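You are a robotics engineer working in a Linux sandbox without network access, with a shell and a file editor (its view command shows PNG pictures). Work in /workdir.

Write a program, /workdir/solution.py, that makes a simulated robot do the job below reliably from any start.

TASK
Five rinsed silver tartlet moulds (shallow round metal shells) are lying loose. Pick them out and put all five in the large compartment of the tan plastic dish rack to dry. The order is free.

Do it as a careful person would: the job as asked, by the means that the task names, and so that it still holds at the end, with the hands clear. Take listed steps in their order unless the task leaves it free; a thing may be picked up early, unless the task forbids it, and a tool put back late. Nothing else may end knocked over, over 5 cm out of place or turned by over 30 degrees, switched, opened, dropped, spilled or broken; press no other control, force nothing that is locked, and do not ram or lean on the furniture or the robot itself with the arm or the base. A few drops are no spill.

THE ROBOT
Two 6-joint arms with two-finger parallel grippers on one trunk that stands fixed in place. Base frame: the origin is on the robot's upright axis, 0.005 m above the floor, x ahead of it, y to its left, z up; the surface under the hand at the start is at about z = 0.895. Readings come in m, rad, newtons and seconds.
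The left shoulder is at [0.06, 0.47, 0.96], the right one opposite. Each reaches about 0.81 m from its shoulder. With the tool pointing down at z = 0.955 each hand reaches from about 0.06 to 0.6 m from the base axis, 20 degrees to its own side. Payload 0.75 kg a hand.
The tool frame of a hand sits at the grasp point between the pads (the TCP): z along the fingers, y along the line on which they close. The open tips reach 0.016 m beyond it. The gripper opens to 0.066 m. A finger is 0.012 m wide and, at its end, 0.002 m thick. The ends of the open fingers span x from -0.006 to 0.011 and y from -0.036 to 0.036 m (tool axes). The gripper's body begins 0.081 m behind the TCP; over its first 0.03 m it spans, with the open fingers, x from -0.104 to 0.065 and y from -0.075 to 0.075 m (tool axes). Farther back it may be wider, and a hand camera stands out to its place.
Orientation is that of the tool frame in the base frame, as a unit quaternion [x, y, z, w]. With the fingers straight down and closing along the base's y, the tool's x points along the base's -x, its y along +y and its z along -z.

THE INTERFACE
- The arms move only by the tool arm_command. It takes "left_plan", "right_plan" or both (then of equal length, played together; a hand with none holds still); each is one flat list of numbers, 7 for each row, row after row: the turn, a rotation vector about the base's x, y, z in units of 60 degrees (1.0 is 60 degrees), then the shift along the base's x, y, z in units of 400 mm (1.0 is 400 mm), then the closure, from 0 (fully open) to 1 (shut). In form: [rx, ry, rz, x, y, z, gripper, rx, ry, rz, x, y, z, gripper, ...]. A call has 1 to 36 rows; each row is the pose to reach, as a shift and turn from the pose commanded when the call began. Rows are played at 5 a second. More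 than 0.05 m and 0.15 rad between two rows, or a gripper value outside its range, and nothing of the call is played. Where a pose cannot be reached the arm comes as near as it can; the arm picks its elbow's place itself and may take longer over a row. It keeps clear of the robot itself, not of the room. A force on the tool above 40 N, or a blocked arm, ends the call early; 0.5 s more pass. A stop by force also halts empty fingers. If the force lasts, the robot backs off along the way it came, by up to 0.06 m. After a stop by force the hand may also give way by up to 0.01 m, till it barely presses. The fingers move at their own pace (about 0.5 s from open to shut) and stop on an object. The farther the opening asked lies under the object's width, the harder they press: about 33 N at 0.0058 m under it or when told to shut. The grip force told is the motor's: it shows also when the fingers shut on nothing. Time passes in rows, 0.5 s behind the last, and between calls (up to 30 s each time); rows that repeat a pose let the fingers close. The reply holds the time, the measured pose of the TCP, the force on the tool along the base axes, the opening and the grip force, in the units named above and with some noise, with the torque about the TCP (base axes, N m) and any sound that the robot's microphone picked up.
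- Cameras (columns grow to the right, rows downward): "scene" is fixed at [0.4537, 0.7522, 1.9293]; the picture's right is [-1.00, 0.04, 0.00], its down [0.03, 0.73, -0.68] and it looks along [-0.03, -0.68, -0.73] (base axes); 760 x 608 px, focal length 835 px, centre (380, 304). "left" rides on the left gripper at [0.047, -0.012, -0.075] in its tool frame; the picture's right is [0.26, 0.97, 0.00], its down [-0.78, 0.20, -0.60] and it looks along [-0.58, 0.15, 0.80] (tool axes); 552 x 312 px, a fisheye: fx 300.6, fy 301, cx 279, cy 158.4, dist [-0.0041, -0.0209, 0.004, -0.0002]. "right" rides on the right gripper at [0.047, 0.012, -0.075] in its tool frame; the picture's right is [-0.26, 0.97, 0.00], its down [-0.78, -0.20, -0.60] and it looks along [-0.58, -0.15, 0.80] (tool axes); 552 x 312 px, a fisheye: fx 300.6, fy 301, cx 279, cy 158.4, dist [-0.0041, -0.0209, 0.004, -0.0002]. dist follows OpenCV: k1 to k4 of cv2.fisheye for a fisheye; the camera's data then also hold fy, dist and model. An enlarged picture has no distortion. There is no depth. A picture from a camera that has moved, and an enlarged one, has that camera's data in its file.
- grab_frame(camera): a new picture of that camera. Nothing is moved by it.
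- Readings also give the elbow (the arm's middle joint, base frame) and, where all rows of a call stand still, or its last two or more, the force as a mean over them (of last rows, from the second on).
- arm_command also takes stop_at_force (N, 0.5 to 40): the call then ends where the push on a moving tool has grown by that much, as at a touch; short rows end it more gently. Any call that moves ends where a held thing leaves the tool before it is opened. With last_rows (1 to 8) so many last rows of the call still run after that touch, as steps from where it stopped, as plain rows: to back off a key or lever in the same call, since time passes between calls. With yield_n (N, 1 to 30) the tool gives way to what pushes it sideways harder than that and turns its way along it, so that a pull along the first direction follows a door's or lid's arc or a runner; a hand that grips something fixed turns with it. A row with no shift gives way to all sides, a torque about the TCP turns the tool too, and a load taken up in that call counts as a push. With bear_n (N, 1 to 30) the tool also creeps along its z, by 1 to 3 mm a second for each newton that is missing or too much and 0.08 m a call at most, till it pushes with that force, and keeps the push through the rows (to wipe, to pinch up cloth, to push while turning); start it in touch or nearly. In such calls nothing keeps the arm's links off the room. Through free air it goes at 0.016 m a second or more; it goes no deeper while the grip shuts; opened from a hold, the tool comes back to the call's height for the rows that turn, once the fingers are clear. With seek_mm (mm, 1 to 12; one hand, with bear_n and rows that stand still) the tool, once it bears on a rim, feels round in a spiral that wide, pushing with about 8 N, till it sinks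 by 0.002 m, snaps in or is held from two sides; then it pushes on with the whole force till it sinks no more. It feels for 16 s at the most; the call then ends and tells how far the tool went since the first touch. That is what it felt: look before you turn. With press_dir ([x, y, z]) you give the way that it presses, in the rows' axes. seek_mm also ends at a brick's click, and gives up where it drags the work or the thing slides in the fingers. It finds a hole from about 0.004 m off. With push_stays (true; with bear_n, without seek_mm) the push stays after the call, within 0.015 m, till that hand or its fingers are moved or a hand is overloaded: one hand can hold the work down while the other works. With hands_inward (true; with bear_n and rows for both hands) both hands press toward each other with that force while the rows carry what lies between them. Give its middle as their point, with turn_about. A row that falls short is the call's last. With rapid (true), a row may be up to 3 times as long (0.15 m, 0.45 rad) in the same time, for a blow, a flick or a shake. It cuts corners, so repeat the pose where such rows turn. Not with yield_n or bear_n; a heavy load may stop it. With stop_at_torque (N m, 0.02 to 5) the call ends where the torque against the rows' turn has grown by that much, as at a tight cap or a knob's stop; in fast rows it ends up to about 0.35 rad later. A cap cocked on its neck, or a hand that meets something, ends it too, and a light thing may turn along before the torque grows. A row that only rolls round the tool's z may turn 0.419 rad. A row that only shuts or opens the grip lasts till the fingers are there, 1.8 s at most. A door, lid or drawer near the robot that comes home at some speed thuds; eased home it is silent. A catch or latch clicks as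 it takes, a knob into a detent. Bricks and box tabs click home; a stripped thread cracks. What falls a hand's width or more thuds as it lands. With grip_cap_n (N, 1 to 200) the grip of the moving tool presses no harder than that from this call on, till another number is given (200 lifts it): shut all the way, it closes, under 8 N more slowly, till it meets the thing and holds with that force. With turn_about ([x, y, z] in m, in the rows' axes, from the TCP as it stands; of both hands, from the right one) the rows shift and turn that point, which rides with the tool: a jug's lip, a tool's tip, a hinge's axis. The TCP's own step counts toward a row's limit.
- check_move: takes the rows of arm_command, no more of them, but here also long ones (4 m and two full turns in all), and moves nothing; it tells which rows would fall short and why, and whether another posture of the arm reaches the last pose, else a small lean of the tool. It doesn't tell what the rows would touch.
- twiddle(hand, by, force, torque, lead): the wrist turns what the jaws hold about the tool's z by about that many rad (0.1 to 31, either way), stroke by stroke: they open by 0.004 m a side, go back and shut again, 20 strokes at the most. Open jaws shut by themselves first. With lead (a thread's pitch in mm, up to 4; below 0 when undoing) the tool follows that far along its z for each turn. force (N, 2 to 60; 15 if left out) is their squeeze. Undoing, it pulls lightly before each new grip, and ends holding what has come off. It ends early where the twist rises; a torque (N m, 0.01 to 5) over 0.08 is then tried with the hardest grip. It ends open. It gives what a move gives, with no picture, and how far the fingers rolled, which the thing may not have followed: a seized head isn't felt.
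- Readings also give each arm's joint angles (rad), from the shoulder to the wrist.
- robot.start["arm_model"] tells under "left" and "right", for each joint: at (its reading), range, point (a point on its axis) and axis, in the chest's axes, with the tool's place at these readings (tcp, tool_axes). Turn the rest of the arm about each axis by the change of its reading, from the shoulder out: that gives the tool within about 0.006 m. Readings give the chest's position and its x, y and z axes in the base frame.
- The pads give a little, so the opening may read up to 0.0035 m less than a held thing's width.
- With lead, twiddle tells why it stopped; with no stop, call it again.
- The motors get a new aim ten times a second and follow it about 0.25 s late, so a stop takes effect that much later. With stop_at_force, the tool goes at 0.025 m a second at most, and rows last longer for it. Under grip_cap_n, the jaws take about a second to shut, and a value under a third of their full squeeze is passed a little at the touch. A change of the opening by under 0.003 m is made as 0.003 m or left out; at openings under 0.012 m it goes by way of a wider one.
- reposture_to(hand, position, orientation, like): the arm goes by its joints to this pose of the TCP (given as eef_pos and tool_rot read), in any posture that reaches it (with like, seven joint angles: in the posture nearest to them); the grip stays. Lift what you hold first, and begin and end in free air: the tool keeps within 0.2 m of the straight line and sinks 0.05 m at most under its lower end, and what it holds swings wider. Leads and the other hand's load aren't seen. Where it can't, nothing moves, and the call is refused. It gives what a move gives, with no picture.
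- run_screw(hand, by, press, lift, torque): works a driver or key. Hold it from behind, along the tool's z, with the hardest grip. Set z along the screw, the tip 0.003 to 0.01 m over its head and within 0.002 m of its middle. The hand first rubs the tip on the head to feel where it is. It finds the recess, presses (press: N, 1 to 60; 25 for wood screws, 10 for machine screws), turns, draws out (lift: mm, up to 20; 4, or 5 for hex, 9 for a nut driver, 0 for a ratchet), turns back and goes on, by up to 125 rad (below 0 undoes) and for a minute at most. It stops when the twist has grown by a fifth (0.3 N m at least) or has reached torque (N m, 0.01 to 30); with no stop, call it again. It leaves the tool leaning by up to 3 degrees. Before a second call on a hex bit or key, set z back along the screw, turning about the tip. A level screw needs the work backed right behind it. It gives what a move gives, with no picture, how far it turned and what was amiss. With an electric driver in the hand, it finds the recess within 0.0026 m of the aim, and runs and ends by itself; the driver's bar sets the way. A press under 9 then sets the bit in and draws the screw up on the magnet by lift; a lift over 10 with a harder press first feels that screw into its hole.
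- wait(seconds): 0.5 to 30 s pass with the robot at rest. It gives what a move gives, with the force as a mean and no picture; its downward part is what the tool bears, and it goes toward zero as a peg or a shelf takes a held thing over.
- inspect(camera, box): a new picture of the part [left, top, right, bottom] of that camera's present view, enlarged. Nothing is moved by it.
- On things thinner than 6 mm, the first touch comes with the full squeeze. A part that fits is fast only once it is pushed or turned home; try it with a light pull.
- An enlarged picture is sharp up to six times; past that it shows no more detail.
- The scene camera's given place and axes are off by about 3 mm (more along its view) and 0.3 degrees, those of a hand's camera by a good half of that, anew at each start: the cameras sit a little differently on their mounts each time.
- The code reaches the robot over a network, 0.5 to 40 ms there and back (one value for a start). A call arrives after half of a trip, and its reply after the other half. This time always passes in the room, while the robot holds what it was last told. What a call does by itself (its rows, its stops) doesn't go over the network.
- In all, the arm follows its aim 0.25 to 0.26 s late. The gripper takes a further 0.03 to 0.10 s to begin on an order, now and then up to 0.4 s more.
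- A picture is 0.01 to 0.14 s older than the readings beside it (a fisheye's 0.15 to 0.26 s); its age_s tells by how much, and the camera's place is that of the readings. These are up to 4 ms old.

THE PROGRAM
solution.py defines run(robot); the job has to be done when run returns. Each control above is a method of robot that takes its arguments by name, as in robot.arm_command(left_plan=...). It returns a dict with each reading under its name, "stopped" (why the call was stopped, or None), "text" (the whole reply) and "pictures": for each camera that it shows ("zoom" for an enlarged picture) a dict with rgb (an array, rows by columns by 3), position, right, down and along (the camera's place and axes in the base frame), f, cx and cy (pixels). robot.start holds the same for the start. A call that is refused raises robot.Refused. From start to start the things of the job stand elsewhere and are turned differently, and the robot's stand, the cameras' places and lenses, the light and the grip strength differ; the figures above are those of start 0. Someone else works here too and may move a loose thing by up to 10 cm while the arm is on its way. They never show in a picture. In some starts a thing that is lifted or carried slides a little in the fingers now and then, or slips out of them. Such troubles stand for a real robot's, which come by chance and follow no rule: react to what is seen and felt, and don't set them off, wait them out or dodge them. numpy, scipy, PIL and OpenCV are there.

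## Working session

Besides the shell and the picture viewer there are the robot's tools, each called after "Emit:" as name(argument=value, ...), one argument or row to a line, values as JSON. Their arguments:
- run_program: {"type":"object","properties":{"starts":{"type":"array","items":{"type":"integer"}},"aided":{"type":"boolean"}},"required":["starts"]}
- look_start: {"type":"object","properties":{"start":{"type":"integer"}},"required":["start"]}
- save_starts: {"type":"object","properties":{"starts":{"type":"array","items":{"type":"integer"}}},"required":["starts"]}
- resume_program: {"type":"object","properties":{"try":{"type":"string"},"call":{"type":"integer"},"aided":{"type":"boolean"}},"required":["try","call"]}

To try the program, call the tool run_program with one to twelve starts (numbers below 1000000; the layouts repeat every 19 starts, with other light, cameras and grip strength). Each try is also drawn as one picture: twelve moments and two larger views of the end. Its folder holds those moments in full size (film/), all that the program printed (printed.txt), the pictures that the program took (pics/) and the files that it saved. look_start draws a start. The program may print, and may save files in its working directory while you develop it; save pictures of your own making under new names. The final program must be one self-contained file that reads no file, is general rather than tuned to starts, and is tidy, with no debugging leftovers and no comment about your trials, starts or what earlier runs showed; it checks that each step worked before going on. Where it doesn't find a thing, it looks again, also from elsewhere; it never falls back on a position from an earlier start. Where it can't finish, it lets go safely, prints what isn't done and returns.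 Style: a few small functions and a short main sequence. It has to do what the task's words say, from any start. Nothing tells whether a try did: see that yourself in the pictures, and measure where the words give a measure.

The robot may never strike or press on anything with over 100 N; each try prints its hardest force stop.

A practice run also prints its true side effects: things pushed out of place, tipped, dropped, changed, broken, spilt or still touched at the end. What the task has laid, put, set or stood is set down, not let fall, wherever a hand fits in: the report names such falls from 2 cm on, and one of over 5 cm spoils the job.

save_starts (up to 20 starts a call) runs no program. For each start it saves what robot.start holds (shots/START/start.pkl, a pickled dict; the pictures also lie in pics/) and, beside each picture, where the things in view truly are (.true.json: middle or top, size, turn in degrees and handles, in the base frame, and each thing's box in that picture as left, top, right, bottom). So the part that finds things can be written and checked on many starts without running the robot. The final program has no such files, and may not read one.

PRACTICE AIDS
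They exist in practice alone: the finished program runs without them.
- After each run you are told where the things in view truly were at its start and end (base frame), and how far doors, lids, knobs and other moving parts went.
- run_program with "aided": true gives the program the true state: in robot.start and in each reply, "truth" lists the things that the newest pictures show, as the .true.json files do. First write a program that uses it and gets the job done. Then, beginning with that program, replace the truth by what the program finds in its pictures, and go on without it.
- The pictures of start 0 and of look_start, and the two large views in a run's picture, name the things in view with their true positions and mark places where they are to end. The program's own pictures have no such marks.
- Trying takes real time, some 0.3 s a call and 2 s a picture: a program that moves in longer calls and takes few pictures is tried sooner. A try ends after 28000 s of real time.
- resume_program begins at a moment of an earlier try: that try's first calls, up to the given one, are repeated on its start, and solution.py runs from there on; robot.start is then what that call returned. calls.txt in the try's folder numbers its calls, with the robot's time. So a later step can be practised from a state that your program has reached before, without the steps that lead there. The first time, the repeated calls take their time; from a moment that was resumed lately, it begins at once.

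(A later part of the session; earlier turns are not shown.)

View /workdir/pics/v.png

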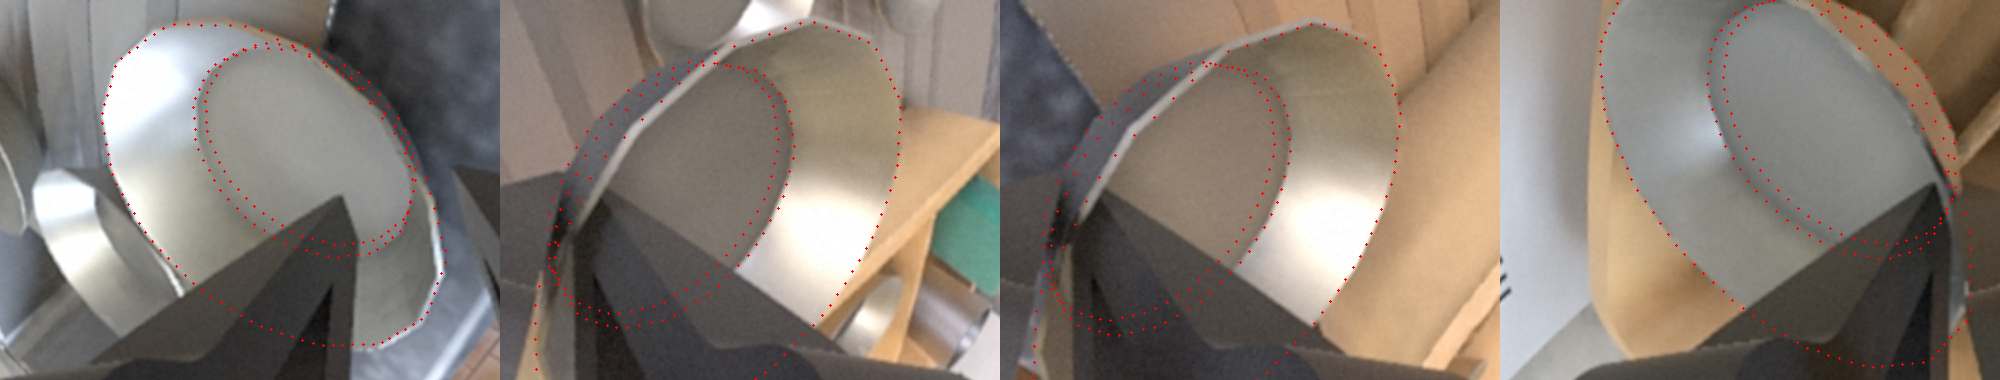

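```bash
cd /workdir && cat core.py
```

```text
"""Put five tartlet moulds side by side on the ribs of the dish rack's large compartment.

A mould is wider than the jaws, so it is pinched by its sloping wall with the tool leaning along
that wall. The right hand fills the rack; the left hand brings it the moulds it cannot reach.
A pose is [x, y, z, heading, lean]. A mould's place is the middle of its rim.
"""
from collections import namedtuple

import cv2
import numpy as np
from numpy.linalg import norm
from scipy.ndimage import map_coordinates
from scipy.spatial.transform import Rotation

COUNT = 5
UP = np.array([0.0, 0.0, 1.0])
FLAT = np.array([1.0, 1.0, 0.0])
SIDES, RIM, BASE, DEPTH = 14, 0.047, 0.0322, 0.024      # the mould's radii and height
WALL = np.radians(31)                       # slope of its wall, from upright
RACK_HEIGHT, RIB_HEIGHT = 0.078, 0.040      # above the counter
SHOULDER = {"left": np.array([0.06, 0.47, 0.96]), "right": np.array([0.06, -0.47, 0.96])}
PARKED = {"left": np.array([0.26, 0.33, 1.10, -0.6, 0]), "right": np.array([0.12, -0.22, 1.10, 1.3, 0])}
UPPER_ARM, FOREARM, TOOL, STRETCH = 0.306, 0.300, 0.200, 0.597
FULL_OPEN, AJAR = 0.066, 0.020

Mould = namedtuple("Mould", "place axis score")
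Rack = namedtuple("Rack", "place axes score")   # middle of its rim; x points to the small compartment


class Setback(Exception):
    """A step did not work; the job goes on from a fresh look."""


# ---------------------------------------------------------------- shapes

def unit(v):
    return v / norm(v, axis=-1, keepdims=True)


def turn(rotvec):
    return Rotation.from_rotvec(rotvec).as_matrix()


def lattice(*axes):
    return np.stack(np.meshgrid(*axes), -1).reshape(-1, len(axes))


def ring(radius, z, per_side):
    """The outline of the mould's wall at one height: rows of a point and its tangent."""
    corners = radius * np.exp(2j * np.pi * np.arange(SIDES + 1) / SIDES)
    sides = np.repeat(np.diff(corners), per_side)
    points = np.repeat(corners[:-1], per_side) + sides * np.tile((np.arange(per_side) + 0.5) / per_side, SIDES)
    return np.array([(p.real, p.imag, z, t.real, t.imag, 0) for p, t in zip(points, sides / abs(sides))])


def line(start, end, z):
    start, end = np.array([*start, z]), np.array([*end, z])
    n = int(norm(end - start) / 0.002)
    return np.column_stack([np.linspace(start, end, n), np.tile(unit(end - start), (n, 1))])


def oblong(x, y, corner=0.025):
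    return np.vstack([side for s in (-1, 1) for side in (line((s * x, corner - y), (s * x, y - corner), 0),
                                                         line((corner - x, s * y), (x - corner, s * y), 0))])


def posed(outline, axes, place=np.zeros(3)):
    """An outline at one pose or at each of many."""
    points, tangents = (part @ np.swapaxes(axes, -1, -2) for part in (outline[:, :3], outline[:, 3:]))
    return np.concatenate([place[..., None, :] + points, tangents], -1)


MOULD = np.vstack([ring(RIM, 0, 6), ring(BASE, -0.0198, 4), ring(BASE - 0.001, -DEPTH, 4)])
ON_RIM, ON_FLOOR, ON_FOOT = (MOULD[:, 2] == z for z in np.unique(MOULD[:, 2])[::-1])
RACK = np.vstack([oblong(0.183, 0.163), oblong(0.173, 0.153), line((0.073, -0.14), (0.073, 0.14), -0.011)]
                 + [line((-0.15, y), (0.05, y), RIB_HEIGHT - RACK_HEIGHT) for y in 0.056 - 0.028 * np.arange(7)])
# Boxes in the rack's frame that the hand keeps out of.
RACK_SOLIDS = np.array([
    [(-0.180, -0.160, -0.1), (-0.168, 0.160, 0)],       # front wall
    [(-0.180, 0.148, -0.1), (0.180, 0.160, 0)],         # side walls
    [(-0.180, -0.160, -0.1), (0.180, -0.148, 0)],
    [(0.071, -0.160, -0.1), (0.180, 0.160, 0)],         # small compartment
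    [(0.085, -0.140, -0.1), (0.165, 0.140, 0.045)],     # what stands in it
    [(-0.040, -0.600, -0.1), (0.400, -0.170, 0.3)],     # the microwave beside it
])
# Where a mould lies level on the ribs, and where one is handed over, in the rack's frame.
RIB_SPOTS = lattice(np.linspace(-0.118, 0.017, 46), np.linspace(-0.098, 0.046, 49), [RIB_HEIGHT + DEPTH - RACK_HEIGHT])
RELAY_SPOTS = lattice(np.arange(-0.25, 0.05, 0.005), np.arange(0.223, 0.32, 0.015), [DEPTH - RACK_HEIGHT])
# Corners of the shut +y finger and points on the gripper's rail and cameras, in the tool frame.
FINGER = np.vstack([lattice(x, y, [z]) for x, y, z in (
    ((-0.006, 0.007), (0, 0.003), 0.016), ((-0.009, 0.010), (0, 0.008), 0.0), ((-0.012, 0.014), (0.001, 0.016), -0.02),
    ((-0.016, 0.020), (0.003, 0.028), -0.04), ((-0.016, 0.020), (0.003, 0.030), -0.075))])
BODY = np.vstack([lattice(np.linspace(-0.035, 0.035, 4), np.linspace(-0.075, 0.075, 9), [-0.081]),
                  lattice(np.linspace(-0.11, 0.068, 10), [-0.025, 0, 0.025], [-0.075])])


def fingers(opening):
    return [(FINGER + [0, opening / 2, 0]) * [1, side, 1] for side in (1, -1)]


def in_rack_frame(rack, points):
    return (points - rack.place) @ rack.axes


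def from_rack_frame(rack, points):
    return rack.place + points @ rack.axes.T


def beside_rack(rack, points):
    """How far points lie outside the rack's walls, seen from above."""
    return norm(np.maximum(abs(in_rack_frame(rack, points)[..., :2]) - [0.155, 0.135], 0), axis=-1) - 0.02


def in_compartment(rack, place):
    x, y, _ = in_rack_frame(rack, place)
    return -0.165 < x < 0.062 and abs(y) < 0.145


# ---------------------------------------------------------------- seeing

def edge_field(image, blur, crest=1):
    """Edges as complex numbers: twice the gradient's angle, and a size near 1 on an edge's crest."""
    dy, dx = np.gradient(cv2.GaussianBlur(np.log(image.astype(np.float32) + 20), (0, 0), blur), axis=(0, 1))
    field = ((dx + 1j * dy) ** 2).mean(-1)
    return field / (cv2.dilate(abs(field), np.ones((crest, crest))) + (0.014 / blur) ** 2)


class View:
    """A picture, with what the fingers or the rack hide in it."""

    def __init__(self, picture, blur, rack=None, blockers=()):
        self.picture, self.rack, self.eye = picture, rack, picture["position"]
        self.axes = np.column_stack([picture[k] for k in ("right", "down", "along")])
        self.edges = edge_field(picture["rgb"], blur, 3)
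        self.free = np.pad(np.ones(np.subtract(self.edges.shape, 4), np.uint8), 2)
        for corners in blockers:
            cv2.fillConvexPoly(self.free, cv2.convexHull(self.pixels(corners).astype(np.int32)), 0)
        self.free = cv2.erode(self.free, np.ones((7, 7))) > 0

    def pixels(self, points):
        cam = self.picture
        x, y, z = np.moveaxis((points - self.eye) @ self.axes, -1, 0)
        scale = 1 / np.maximum(z, 1e-3)
        if cam.get("model") == "fisheye":
            r = np.hypot(x, y) + 1e-9
            angle = np.minimum(np.arctan2(r, z), 1.4)
            scale = angle * np.polyval([*cam["dist"][::-1], 1], angle ** 2) / r
        return np.stack([cam["f"] * x * scale + cam["cx"], cam.get("fy", cam["f"]) * y * scale + cam["cy"]], -1) - 0.5

    def shows(self, points):
        uv = np.clip(self.pixels(points), 0, np.subtract(self.free.shape[::-1], 1)).astype(int)
        shown = self.free[uv[..., 1], uv[..., 0]]
        if self.rack is not None:
            local, eye = in_rack_frame(self.rack, points), in_rack_frame(self.rack, self.eye)
            at_rim = local + (eye - local) * np.maximum(-local[..., 2:], 0) / (eye[2] - local[..., 2:])
            out, out_at_rim = ((abs(p[..., :2]) - [0.178, 0.158]).max(-1) for p in (local, at_rim))
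            shown &= (np.sign(out) * out_at_rim > 0.008) | (local[..., 2] > 0)
        return shown

    def support(self, outline):
        """For each point of an outline, how well an edge runs along it (-1 to 1)."""
        uv = self.pixels(outline[..., :3])
        along = unit(self.pixels(outline[..., :3] + 1e-4 * outline[..., 3:]) - uv + 1e-12) @ [1, -1j]
        return -(map_coordinates(self.edges, [uv[..., 1], uv[..., 0]], order=1) * along ** 2).real

    def sweep(self, outlines, middle, half, step):
        """Slide level outlines over a level grid; give the grid and their support on it."""
        xs, ys = (m + np.arange(-h, h + step, step) for m, h in zip(middle, half))
        grid = lattice(xs, ys, middle[2:]).reshape(len(ys), len(xs), 3)
        total, count = np.zeros((2, len(outlines), len(ys), len(xs)))
        for z in np.unique(outlines[0][:, 2]):
            plane, shown = grid + z * UP, self.shows(grid + z * UP)
            plan = cv2.remap(self.picture["rgb"], self.pixels(plane).astype(np.float32), None, cv2.INTER_LINEAR)
            edges = edge_field(plan, 0.8) * shown
            for i, outline in enumerate(outlines):
                layer = outline[outlines[0][:, 2] == z]
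                across = -(layer[:, 3:5] @ [1, 1j]) ** 2
                cells = np.round(layer[:, :2] / step).astype(int)
                total[i] += gather(edges.real, cells, across.real) + gather(edges.imag, cells, across.imag)
                count[i] += gather(shown, cells, 1)
        n = len(outlines[0])
        return grid, total / np.sqrt(n * np.maximum(count, 0.15 * n))


def gather(image, cells, weights):
    """At each pixel, the weighted sum of the image at these offsets from it."""
    n = abs(cells).max()
    kernel = np.zeros((2 * n + 1, 2 * n + 1), np.float32)
    np.add.at(kernel, tuple(cells.T[::-1] + n), weights)
    return cv2.filter2D(image.astype(np.float32), -1, kernel, borderType=cv2.BORDER_CONSTANT)


def evolve(score, seeds, spread, size):
    """The parameters near the seeds that score best; score takes many sets of them at once."""
    rng = np.random.default_rng(0)
    crowd = np.resize(seeds, (size, len(spread))) + rng.uniform(-1, 1, (size, len(spread))) * spread
    low, high, scores = crowd.min(0) - spread, crowd.max(0) + spread, score(crowd)
    for _ in range(20 + size // 3):
        leaders = crowd[rng.choice(np.argsort(scores)[-size // 5:], size)]
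        steps = leaders - crowd + rng.permutation(crowd) - rng.permutation(crowd)
        trials = np.clip(crowd + rng.uniform(0.2, 0.9, (size, 1)) * steps, low, high)
        trial_scores = score(trials)
        better = trial_scores > scores
        crowd[better], scores[better] = trials[better], trial_scores[better]
    return crowd[scores.argmax()]


def mould_support(view, places, axes):
    """For moulds at many poses: the edge support of each outline point, and whether it is in sight."""
    outlines = posed(MOULD, axes, places)
    rays = (view.eye - places)[:, None] @ axes - MOULD[:, :3]
    at_rim = norm(MOULD[:, :2] - rays[..., :2] * MOULD[:, 2:3] / np.maximum(rays[..., 2:], 1e-3), axis=-1)
    clear = ON_RIM | (ON_FLOOR & (at_rim < RIM - 0.003)) | (ON_FOOT & (at_rim > RIM + 0.003))
    shown = view.shows(outlines[..., :3]) & clear
    return view.support(outlines) * shown, shown


def fit_mould(view, places, axis, spread, size):
    """The best fitting mould near any of these places; spread is the doubt in x, y, z and tilt."""
    upright = Rotation.align_vectors([axis], [UP])[0].as_matrix()

    def axes_of(v):
        return upright @ turn(v[:, 3:] * FLAT) @ turn(v[:, 3:] * UP)

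    def score(v):
        support, shown = mould_support(view, v[:, :3], axes_of(v))
        return (support - 0.25 * shown).sum(-1)

    best = evolve(score, [[*p, 0, 0, 0] for p in places], np.array([*spread, spread[3], np.pi / SIDES]), size)[None]
    (support,), (shown,) = mould_support(view, best[:, :3], axes_of(best))
    rim, floor = (support[part].sum() / max(shown[part].sum(), 0.25 * part.sum()) for part in (ON_RIM, ON_FLOOR))
    global LAST; LAST=(axes_of(best)[0],rim,floor,shown[ON_RIM].mean(),shown[ON_FLOOR].mean(),score(best)[0])
    return Mould(best[0, :3], axes_of(best)[0, :, 2], min(rim, floor + 0.1))


def peaks(grid, scores, n, apart):
    """The n best places that lie apart from each other."""
    grid, scores = np.reshape(grid, (-1, 3)), np.ravel(scores).copy()
    for _ in range(n):
        best = grid[scores.argmax()]
        scores[norm(grid - best, axis=1) < apart] = -1
        yield best


def mould_near(view, place, shift, rise):
    """The best fitting upright mould within shift (level) and rise (upward) of a place."""
    sweeps = [view.sweep([MOULD[~ON_FOOT]], place + z * UP, [shift + RIM] * 2, 0.002) for z in np.arange(-rise, rise + 1e-4, 0.003)]
    grids = np.array([grid for grid, _ in sweeps])
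    scores = np.array([score[0] for _, score in sweeps]) * (norm((grids - place) * FLAT, axis=-1) < shift)
    return fit_mould(view, list(peaks(grids, scores, 6, 0.007)), UP, [0.003, 0.003, 0.003, 0.12], 240)


def find_rack(view, counter):
    angles = np.radians(np.arange(-30, 31, 2))
    grid, scores = view.sweep([posed(RACK, turn(a * UP)) for a in angles],
                              np.array([0.55, -0.15, counter + RACK_HEIGHT]), (0.45, 0.8), 0.003)
    k, i, j = np.unravel_index(scores.argmax(), scores.shape)

    def score(v):
        return view.support(posed(RACK[::3], turn(v * UP), grid[i, j] + v * FLAT)).mean(-1)

    best = evolve(score, [[0, 0, angles[k]]], np.array([0.003, 0.003, 0.02]), 30)
    return Rack(grid[i, j] + best * FLAT, turn(best * UP), scores.max())


def find_moulds(view, middle, half):
    grid, scores = view.sweep([MOULD[~ON_FOOT]], middle, half, 0.002)
    fits = [fit_mould(view, [p], UP, [0.002, 0.002, 0, 0.05], 40) for p in peaks(grid, scores, 9, 0.06)]
    return [mould for mould in fits if mould.score > 0.3]


# ---------------------------------------------------------------- moving

def tool_axes(pose):
    return turn(pose[3] * UP) @ turn([pose[4], 0, 0]) @ np.diag([-1.0, 1.0, -1.0])


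def shifted(pose, shift):
    return pose + [*shift, 0, 0]


def backed(pose, distance):
    return shifted(pose, -distance * tool_axes(pose)[:, 2])


def raised(pose, height):
    return shifted(pose, (height - pose[2]) * UP)


def pinch(place, heading, lean):
    """The pose with the wall of a mould at this place between the pads."""
    at_rim = place - np.sign(lean) * (RIM - 0.002) * turn(heading * UP)[:, 1]
    return backed(np.array([*at_rim, heading, lean]), -0.002)


def wrist_of(hand, pose):
    return backed(pose, TOOL)[:3] - SHOULDER[hand]


def within_reach(hand, pose):
    """The pose, drawn toward the shoulder as far as the arm's length demands."""
    wrist = wrist_of(hand, pose)
    excess = norm(wrist[:2]) - np.sqrt(STRETCH ** 2 - wrist[2] ** 2)
    return shifted(pose, -max(excess, 0) * unit(wrist * FLAT))


def joints(hand, pose):
    """Waist, shoulder, elbow, and the wrist's twist, bend and roll for a pose, elbow up."""
    def angle(a, b, axis):
        return np.arctan2(np.cross(a, b) @ axis, a @ b)

    wrist, (_, y, z) = wrist_of(hand, pose), tool_axes(pose).T
    elbow = np.arccos(min((wrist @ wrist - UPPER_ARM ** 2 - FOREARM ** 2) / (2 * UPPER_ARM * FOREARM), 1))
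    shoulder = np.arccos(unit(wrist)[2]) - np.arctan2(FOREARM * np.sin(elbow), UPPER_ARM + FOREARM * np.cos(elbow))
    side = unit(np.cross(UP, wrist))
    forearm = turn((shoulder + elbow) * side) @ UP
    hinge = unit(np.cross(forearm, z))
    return np.array([np.arctan2(wrist[1], wrist[0]), shoulder, elbow,
                     angle(side, hinge, forearm), angle(forearm, z, hinge), angle(hinge, y, z)])


def reachable(hand, pose):
    waist, _, _, twist, bend, roll = joints(hand, pose)
    return (0.22 < norm(wrist_of(hand, pose)) < STRETCH - 0.004 and abs(twist) < 1.5 and 0.25 < bend < 2.0
            and max(abs(roll), abs(pose[3] - waist)) < 2.85)


def friction_lead(hand, pose, ways):
    """Shift and turn by which a command must lead the tool while the first three joints turn these ways."""
    wrist = wrist_of(hand, pose)
    side = unit(np.cross(UP, wrist))
    elbow = turn(joints(hand, pose)[1] * side) @ (UPPER_ARM * UP)
    turns = np.array([0.003 * ways[0] * UP, norm(wrist[:2]) * (0.044 * ways[1] - 0.04) * side, 0.008 * ways[2] * side])
    levers = pose[:3] - SHOULDER[hand] - np.outer([0, 0, 1], elbow)
    return np.cross(turns, levers).sum(0), turns.sum(0)


class Arm:
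    def __init__(self, robot, hand):
        self.robot, self.hand = robot, hand
        self.opening, self.ways = FULL_OPEN, np.zeros(3)
        self.read(robot.start)

    def read(self, reply):
        self.axes = Rotation.from_quat(reply[self.hand + "_tool_rot"]).as_matrix()
        self.place, self.width = np.array(reply[self.hand + "_eef_pos"]), reply[self.hand + "_width"]
        x, y, _ = self.place - TOOL * self.axes[:, 2] - SHOULDER[self.hand]
        heading = np.arctan2(y, x) + np.angle(-complex(*self.axes[:2, 0]) / complex(x, y))
        self.pose = np.array([*self.place, heading, np.arcsin(self.axes[2, 1])])

    def aim(self, pose):
        shift, spin = friction_lead(self.hand, pose, self.ways)
        return pose[:3] + shift, turn(spin) @ tool_axes(pose)

    def play(self, rows):
        plan = [float(v) for row in rows for v in (*row, 1 - self.opening / FULL_OPEN)]
        reply = self.robot.arm_command(**{self.hand + "_plan": plan})
        self.read(reply)
        if reply["stopped"]:
            raise Setback(f"the {self.hand} arm stopped: {reply['stopped']}")

    def go(self, goal, step=0.024):
        """Move straight to a pose, by at most step a row."""
        change = goal - self.pose
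        n = int(max(norm(change[:3]) / step, norm(change[3:]) / 0.10)) + 1
        shares = np.concatenate([[0, 0.02, 0.1], np.arange(1, n), [n - 0.25, n]]) / n
        path = [within_reach(self.hand, self.pose + share * change) for share in shares]
        aims = [self.aim(path[0])]
        for before, pose in zip(path, path[1:]):
            self.ways = np.clip(self.ways + np.sign(joints(self.hand, pose) - joints(self.hand, before))[:3], -1, 1)
            aims.append(self.aim(pose))
        for first in range(0, len(aims) - 1, 36):
            start, start_axes = aims[first]
            self.play([[*Rotation.from_matrix(axes @ start_axes.T).as_rotvec(degrees=True) / 60, *(place - start) / 0.4]
                       for place, axes in aims[first + 1:first + 37]])

    def grip(self, opening):
        self.opening = opening
        self.play(np.zeros((2, 6)))

    def view(self, rack=None):
        picture = self.robot.grab_frame(camera=self.hand)["pictures"][self.hand]
        return View(picture, 1.6, rack, [self.place + finger @ self.axes.T for finger in fingers(self.width)])

    def park(self, height):
        if self.place[2] < height - 0.01:
            self.go(raised(self.pose, height))
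        if norm(self.pose - PARKED[self.hand]) > 0.1:
            self.go(PARKED[self.hand])


# ---------------------------------------------------------------- planning

def clearance(pose, rack, others):
    """The hand's least distance from the rack and other moulds on its way in and out."""
    hand = np.vstack([BODY, *fingers(AJAR)])
    points = pose[:3] + np.vstack([hand - back * UP for back in (0, 0.02, 0.04, 0.06)]) @ tool_axes(pose).T
    local = in_rack_frame(rack, points)[:, None]
    gaps = [norm(local - np.clip(local, RACK_SOLIDS[:, 0], RACK_SOLIDS[:, 1]), axis=-1).min() - 0.006]
    for other in others:
        away = points - other
        gaps.append(np.hypot(np.maximum(norm(away[:, :2], axis=1) - RIM, 0), np.maximum(away[:, 2], 0)).min())
    return min(gaps)


def best_pinch(hand, place, side, rack, others):
    """(merit, pose) of the best reachable pinch that leans to this side; merit is mainly clearance."""
    x, y, _ = place - SHOULDER[hand]
    best = (-np.inf, None)
    for heading, extra in lattice(np.arctan2(y, x) + np.radians(np.arange(-180, 181, 10)), np.radians([0, -6, 6, 12, 16])):
        pose = pinch(place, heading, side * (WALL + extra))
        stretch = norm(wrist_of(hand, pose))
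        cost = 0.03 * abs(extra) + 0.1 * max(stretch - 0.55, 0) + 0.01 * stretch
        if stretch < STRETCH and 0.02 - cost > best[0] and reachable(hand, pose):
            gap = clearance(pose, rack, others)
            if gap >= 0 and min(gap, 0.02) - cost > best[0]:
                best = (min(gap, 0.02) - cost, pose)
    return best


def room_at(spots, others):
    return np.min([norm((spots - other) * FLAT, axis=-1) for other in others] + [np.ones(spots.shape[:-1])], axis=0)


class Job:
    def __init__(self, robot):
        self.robot = robot
        self.arms = {hand: Arm(robot, hand) for hand in SHOULDER}
        self.counter, self.camera_error = 0.90, np.zeros(3)
        self.soundings, self.front = [], None
        self.rack, self.loose, self.racked = None, [], []

    def travel_height(self):
        return self.counter + RACK_HEIGHT + DEPTH + 0.03

    def park(self):
        for arm in self.arms.values():
            arm.park(self.travel_height())

    def scene(self, rack=None):
        picture = self.robot.grab_frame(camera="scene")["pictures"]["scene"]
        return View({**picture, "position": picture["position"] + self.camera_error}, 0.8, rack)

    def look(self):
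        view = self.scene()
        view.rack = self.rack = find_rack(view, self.counter)
        on_counter = find_moulds(view, from_rack_frame(self.rack, np.array([0, 0.1, DEPTH - RACK_HEIGHT])), (0.4, 0.55))
        self.loose = [m.place for m in on_counter if beside_rack(self.rack, m.place) > 0.035]
        if self.front is None and self.loose:
            self.front = min(place[0] for place in self.loose) - 0.016

    def others(self, but=None):
        return [p for p in self.loose if p is not but] + [from_rack_frame(self.rack, p) for p in self.racked]

    def targets(self, hand, others):
        if hand == "right":
            spots = from_rack_frame(self.rack, RIB_SPOTS[::-1])
            return [spots[np.argmax(room_at(spots, [p for p in others if in_compartment(self.rack, p)]))]]
        spots = from_rack_frame(self.rack, RELAY_SPOTS)
        spots = spots[(room_at(spots, others) > 2 * RIM + 0.002) & (spots[:, 0] > self.front)]
        return sorted(spots, key=lambda spot: norm(spot - SHOULDER["right"]))[:1]

    def choose(self):
        for least in (0, -0.008, -1):
            for hand in ("right", "left"):
                for place in sorted(self.loose, key=lambda p: norm(p - SHOULDER["right"])):
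                    others, plans = self.others(place), []
                    for side in (1, -1):
                        merit, pose = best_pinch(hand, place, side, self.rack, others)
                        if merit > least:
                            plans += [(merit + best_pinch(hand, spot, side, self.rack, others)[0], pose)
                                      for spot in self.targets(hand, others)]
                    merit, pose = max(plans, key=lambda plan: plan[0], default=(-np.inf, None))
                    if merit > -np.inf:
                        return self.arms[hand], place, pose
        raise Setback("no mould within reach")

    def sound(self, seen, felt):
        eye = self.robot.start["pictures"]["scene"]["position"]
        ray = seen - self.camera_error - eye
        self.soundings.append([*(felt - eye - ray * (felt[2] - eye[2]) / ray[2])[:2], felt[2] - DEPTH])
        x, y, self.counter = np.median(self.soundings, axis=0)
        self.camera_error = np.array([x, y, 0])

    def pick(self, arm, place, pose):
        seen = place
        arm.opening = AJAR
        arm.go(raised(backed(pose, 0.06), self.travel_height()))
        for back, shift, rise in ((0.06, 0.035, 0.021), (0.03, 0.012, 0.009)):
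            arm.go(backed(pose, back), 0.012)
            mould = mould_near(arm.view(self.rack), place, shift, rise)
            if mould.score < 0.3:
                raise Setback("the mould is not where it was")
            place, pose = mould.place, pinch(mould.place, *pose[3:])
        self.sound(seen, place)
        arm.go(pose, 0.008)
        arm.grip(0)
        away = self.rack.axes[:, 1] * 0.01
        arm.go(raised(shifted(arm.pose, away), self.travel_height()), 0.015)

    def held(self, arm):
        side = np.sign(arm.pose[4])
        place = arm.place + arm.axes @ [0, side * RIM * np.cos(WALL), RIM * np.sin(WALL)]
        axis = arm.axes @ [0, side * np.sin(WALL), -np.cos(WALL)]
        mould = fit_mould(arm.view(), place + lattice([-0.008, 0, 0.008], [0], [-0.002, 0.006]) @ arm.axes.T,
                          axis, [0.004, 0.004, 0.004, 0.15], 240)
        if mould.score < 0.3:
            raise Setback("the hand is empty")
        return mould

    def put(self, arm):
        mould = self.held(arm)
        self.look()
        others = self.others()
        spots = self.targets(arm.hand, others)
        if not spots:
            raise Setback("no spot")
        spot = spots[0]
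        _, pose = best_pinch(arm.hand, spot, np.sign(arm.pose[4]), self.rack, others)
        if pose is None:
            raise Setback("no pose")
        arm.go(raised(pose, self.travel_height()))
        arm.go(shifted(pose, 0.03 * UP), 0.012)
        mould = self.held(arm)
        sag = BASE * norm(mould.axis[:2])
        arm.go(shifted(arm.pose, spot + sag * UP - mould.place), 0.008)
        arm.grip(AJAR)
        arm.go(backed(arm.pose, 0.035), 0.008)
        mould = mould_near(arm.view(self.rack), spot, 0.02, 0.009)
        if arm.hand == "right":
            self.racked.append(in_rack_frame(self.rack, mould.place if mould.score > 0.3 else spot))


def run(robot):
    job = Job(robot)
    for _ in range(16):
        try:
            job.park()
            job.look()
            if not job.loose:
                break
            arm, place, pose = job.choose()
            job.pick(arm, place, pose)
            job.put(arm)
        except Setback as setback:
            print(setback)
```

```bash
cd /workdir && cat wrap.py build.sh ed.py dev.py mont.py t4.py t6.py; ls; ls runs
```

```text
# ======================================================= development wrapper
import pickle as _pk, traceback as _tb, time as _tm
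_LOG=[]; _S={'truth':None}
def _mm(v): return np.round(np.asarray(v)*1000).astype(int).tolist()
def _moulds(): return [t for t in (_S['truth'] or []) if t['name']=='tartlet mould']
def _cmp(m):
    s=f'{_mm(m.place)} sc {m.score:.2f} tilt {np.degrees(np.arccos(np.clip(m.axis[2],-1,1))):.0f}'
    if _moulds():
        c=m.place-0.012*m.axis; t=min(_moulds(),key=lambda t:norm(c-t['centre']))
        s+=f" err {_mm(c-t['centre'])} ttilt {t['tilt']}"
    return s
class _R:
    def __init__(s,r): s.r=r; s.start=r.start; s.Refused=r.Refused; s.n=0
    def __getattr__(s,name):
        def f(**kw):
            s.n+=1; _S['n']=s.n
            rep=getattr(s.r,name)(**kw)
            if name in('grab_frame','inspect'):
                _S['truth']=rep.get('truth')
                pic=list(rep['pictures'].values())[0]
                _LOG.append(dict(n=s.n,cam=kw['camera'],kind=name,pic={k:v for k,v in pic.items() if k!='rgb'},truth=rep.get('truth'),by=[f.name for f in _tb.extract_stack()[-7:-1]],last=_S.get('last')))
            elif name=='arm_command':
                _S['last']={k:v for k,v in rep.items() if k not in('pictures','truth','text')}
                ex=[l for l in rep['text'].split('\n') if not l.startswith(('time','left_','right_','chest')) and 'joints allow' not in l]
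                if ex: print(f'   #{s.n}',ex)
            return rep
        return f
def _wrap(owner,name,after):
    g=owner[name] if isinstance(owner,dict) else getattr(owner,name)
    def f(*a,**k):
        r=g(*a,**k); r2=after(r,*a,**k); return r if r2 is None else r2
    if isinstance(owner,dict): owner[name]=f
    else: setattr(owner,name,f)
_wrap(globals(),'mould_near',lambda m,*a,**k:print(f"   #{_S['n']} near",_cmp(m)))
_wrap(Job,'held',lambda m,job,arm:print(f"   #{_S['n']} held",_cmp(m),'tool',_mm((m.place-arm.place)@arm.axes),'w',arm.width))
def _go(r,arm,goal,step=0.024):
    e=arm.place-within_reach(arm.hand,goal)[:3]
    if step<0.01 or norm(e)>0.012: print(f"   #{_S['n']} go err",_mm(e),step)
_wrap(Arm,'go',_go)
_wrap(Job,'choose',lambda r,job:print(f"#{_S['n']} CHOOSE",r[0].hand,_mm(r[1]),np.round(np.degrees(r[2][3:]))))
def _look(r,job,*a):
    s=f"   #{_S['n']} look rack {_mm(job.rack.place)} {job.rack.score:.2f} loose {[_mm(p[:2]) for p in job.loose]} racked {len(job.racked)}"
    if _S['truth']:
        t=[t for t in _S['truth'] if t['name']=='dish rack' and 'top' in t][0]; a=np.radians(t['yaw']+90)
        c=np.array(t['top'])+[.04*np.cos(a),.04*np.sin(a),.074]
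        T=[np.array(m['centre'])+.012*UP for m in _moulds() if m['centre'][2]<c[2]-.06 and not in_compartment(job.rack,np.array(m['centre']))]
        miss=[p for p in T if room_at(p,job.loose)>.03]; false=[p for p in job.loose if room_at(p,T)>.03]
        s+=f" rackerr {_mm(job.rack.place-c)}"+(f" MISS {_mm(miss)}" if miss else '')+(f" FALSE {_mm(false)}" if false else '')
        if _HELP: job.loose=[p for p in job.loose if room_at(p,T)<.03]+miss
    print(s)
_wrap(Job,'look',_look)
_run=run
def run(robot):
    import io,contextlib
    buf=io.StringIO()
    try:
        with contextlib.redirect_stdout(buf): _run(_R(robot))
    except Exception: buf.write(_tb.format_exc()); print('CRASH')
    open('log.txt','w').write(buf.getvalue())
    _pk.dump(_LOG,open('log.pkl','wb'))
#!/bin/bash
cd /workdir; cat core.py wrap.py > solution.py; echo "_HELP=${1:-False}" >> solution.py; python -c "import solution"
import re
class Ed:
    def __init__(s,f='core.py'): s.f=f; s.s=open(f).read()
    def rep(s,a,b,n=1):
        assert s.s.count(a)>=1,a
        assert n!=1 or s.s.count(a)==1,('many',a)
        s.s=s.s.replace(a,b); return s
    def span(s,a,b,new):
        i=s.s.index(a); j=s.s.index(b,i+1) if b else len(s.s); s.s=s.s[:i]+new+s.s[j:]; return s
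    def save(s): open(s.f,'w').write(s.s)
import json,numpy as np,cv2,pickle
from PIL import Image
np.set_printoptions(precision=4,suppress=True,linewidth=160)
def load(p):
    p=p[:-4] if p.endswith('.png') else p
    c=json.load(open(p+'.json'))
    for k in ['position','right','down','along','dist']:
        if k in c: c[k]=np.array(c[k],float)
    c['rgb']=np.array(Image.open(p+'.png').convert('RGB'))
    return c
def ray(c,u,v):
    return c['right']*(u-c['cx'])/c['f']+c['down']*(v-c['cy'])/c['f']+c['along']
def hit(c,u,v,z):
    d=ray(c,u,v); return c['position']+d*(z-c['position'][2])/d[2]
def truth(s):
    T={}
    for c in ['scene','left','right']:
        for t in json.load(open(f'/workdir/shots/{s}/pics/000_{c}.true.json'))['things']:
            T[(t['name'],tuple(t.get('centre',t.get('top'))))]=t
    return parse_truth(T.values())
def parse_truth(T):
    M=[np.array(t['centre'])+[0,0,0.012] for t in T if t['name']=='tartlet mould']
    r=[t for t in T if t['name']=='dish rack' and 'top' in t][0]
    a=np.radians(r['yaw']+90)
    return M,np.array([r['top'][0]+0.04*np.cos(a),r['top'][1]+0.04*np.sin(a),r['top'][2]+0.074,a])
import glob
def shots(run):
    L=pickle.load(open(f'{run}/log.pkl','rb'))
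    F=[f for f in sorted(glob.glob(f'{run}/pics/*.png')) if '/000_' not in f]
    assert len(F)==len(L),(run,len(F),len(L))
    for l,f in zip(L,F): l['file']=f; l['run']=run
    return L
def pic_of(l):
    return {**l['pic'],'rgb':np.array(Image.open(l['file']).convert('RGB'))}
class FakeShot:
    def __init__(s,l): s.start=l['last']; s.l=l
    def grab_frame(s,camera): return {'pictures':{camera:pic_of(s.l)}}
def draw(view,outs,scale=2,crop=None):
    im=cv2.resize((255*(view.picture['rgb']/255)**.7).astype(np.uint8),None,fx=scale,fy=scale,interpolation=cv2.INTER_CUBIC)
    for pts,col in outs:
        for q in view.pixels(pts[:,:3]): cv2.circle(im,tuple(np.round((q+.5)*scale-.5).astype(int)),1,col,-1)
    return im if crop is None else im[crop[1]*scale:crop[3]*scale,crop[0]*scale:crop[2]*scale]
import sys
from PIL import Image
def mont(files,out,cols=3,scale=1.0):
    ims=[Image.open(f).convert('RGB') if isinstance(f,str) else Image.fromarray(f) for f in files]
    if scale!=1: ims=[i.resize((int(i.width*scale),int(i.height*scale)),Image.LANCZOS) for i in ims]
    w=max(i.width for i in ims);h=max(i.height for i in ims)
    cols=min(cols,len(ims))
    W=Image.new('RGB',(w*cols,h*((len(ims)+cols-1)//cols)))
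    for k,i in enumerate(ims): W.paste(i,(w*(k%cols),h*(k//cols)))
    W.save(out)
if __name__=='__main__':
    mont(sys.argv[3:],'/workdir/pics/v.png',int(sys.argv[1]),float(sys.argv[2]))
from dev import *; import core; from core import *
import time
class Fake:
    def __init__(s,n): s.start=pickle.load(open(f'shots/{n}/start.pkl','rb'))
    def grab_frame(s,camera): return s.start
for s in range(19):
    M,rack=truth(s); job=Job(Fake(s)); t=time.time()
    view=job.scene(); view.rack=job.rack=find_rack(view,job.counter)
    grid,scores=view.sweep([MOULD],from_rack_frame(job.rack,np.array([0,.1,DEPTH-RACK_HEIGHT])),(.4,.55),.002)
    o=[]; scores=scores*(beside_rack(job.rack,grid)>.035); job.front=min(m[0] for m in M)-.016
    for p in peaks(grid,scores,8,.06):
        m=refine_mould(view,p,UP,[.001,.001,0,0,0]); r,b,c=mould_score(view,m.place,np.eye(3))
        o.append(f'{r:.2f},{b:.2f},{c:.2f}'.replace('0.','.')+('  ' if room_at(m.place,M)<.03 else f'X{np.round(in_rack_frame(job.rack,p)[:2]*100)} '))
    t1=time.time(); job.rack=Rack(rack[:3],turn(rack[3]*UP),1); job.loose=M; seq=''
    try:
      while job.loose:
        arm,place,pose=job.choose(); job.loose=[p for p in job.loose if p is not place]
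        spot=job.targets(arm.hand,job.others())[0]; me,po=best_pinch(arm.hand,spot,np.sign(pose[4]),job.rack,job.others())
        seq+=f' {arm.hand[0]}{np.degrees(pose[4]):.0f}/{clearance(pose,job.rack,job.others())*1000:.0f}>{np.degrees(po[4]):.0f}/{clearance(po,job.rack,job.others())*1000:.0f}'
        if arm.hand=='left': job.loose.append(spot)
        else: job.racked.append(in_rack_frame(job.rack,spot))
        if len(seq)>200: break
    except Setback as e: seq+=' FAIL'
    print(s,*[x for x in o if 'X' in x][:2],seq if s in(4,6,9,14,18) or 'FAIL' in seq else len(seq.split()))
from dev import *; import core; from core import *; from mont import mont
import time,sys
L=shots('runs/006_start0'); ims=[]; o=''
for l in L:
    if l['cam']=='scene': continue
    arm=Arm(FakeShot(l),l['cam']); v=arm.view(); t0=time.time()
    T=min((t for t in l['truth'] if t['name']=='tartlet mould'),key=lambda t:norm(t['centre']-arm.place-arm.axes@[0,np.sign(arm.pose[4])*.04,.06]))
    t=np.array(T['centre'])+.012*UP
    m=Job.held(None,arm) if 'held' in l['by'] else mould_near(v,t,.03,.018)
    A=core.LAST[0]
    f=lambda v:'%3d%4d%4d'%tuple(np.round(v*1000))
    o+=f"{'H' if 'held' in l['by'] else 'N'} {m.score:.2f} e{f(m.place-.012*m.axis-T['centre'])} t{np.degrees(np.arccos(m.axis[2])):2.0f}/{T['tilt']}"+(f" [{f((m.place-arm.place)@arm.axes)}]" if 'held' in l['by'] else '')+' | '
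    if l['n']%20==0: print(o,round(time.time()-t0,1)); o=''
    u=int(np.clip(v.pixels(m.place)[0]-125,0,302))
    if l['n'] in [48,72,76,136]: ims.append(draw(v,[(posed(MOULD,A,m.place),(255,0,0))],2,(u,0,u+250,190)))
mont(ims,'pics/v.png',4)
build.sh
core.py
dev.py
ed.py
fric.py
mont.py
motion.py
pics
plan.py
runs
shots
solution.py
start0
t1.py
t2.py
t3.py
t4.py
t5.py
t6.py
t7.py
vis.py
wrap.py
002_start0
003_start0
004_start0
004_start8
005_start0
006_start0
```

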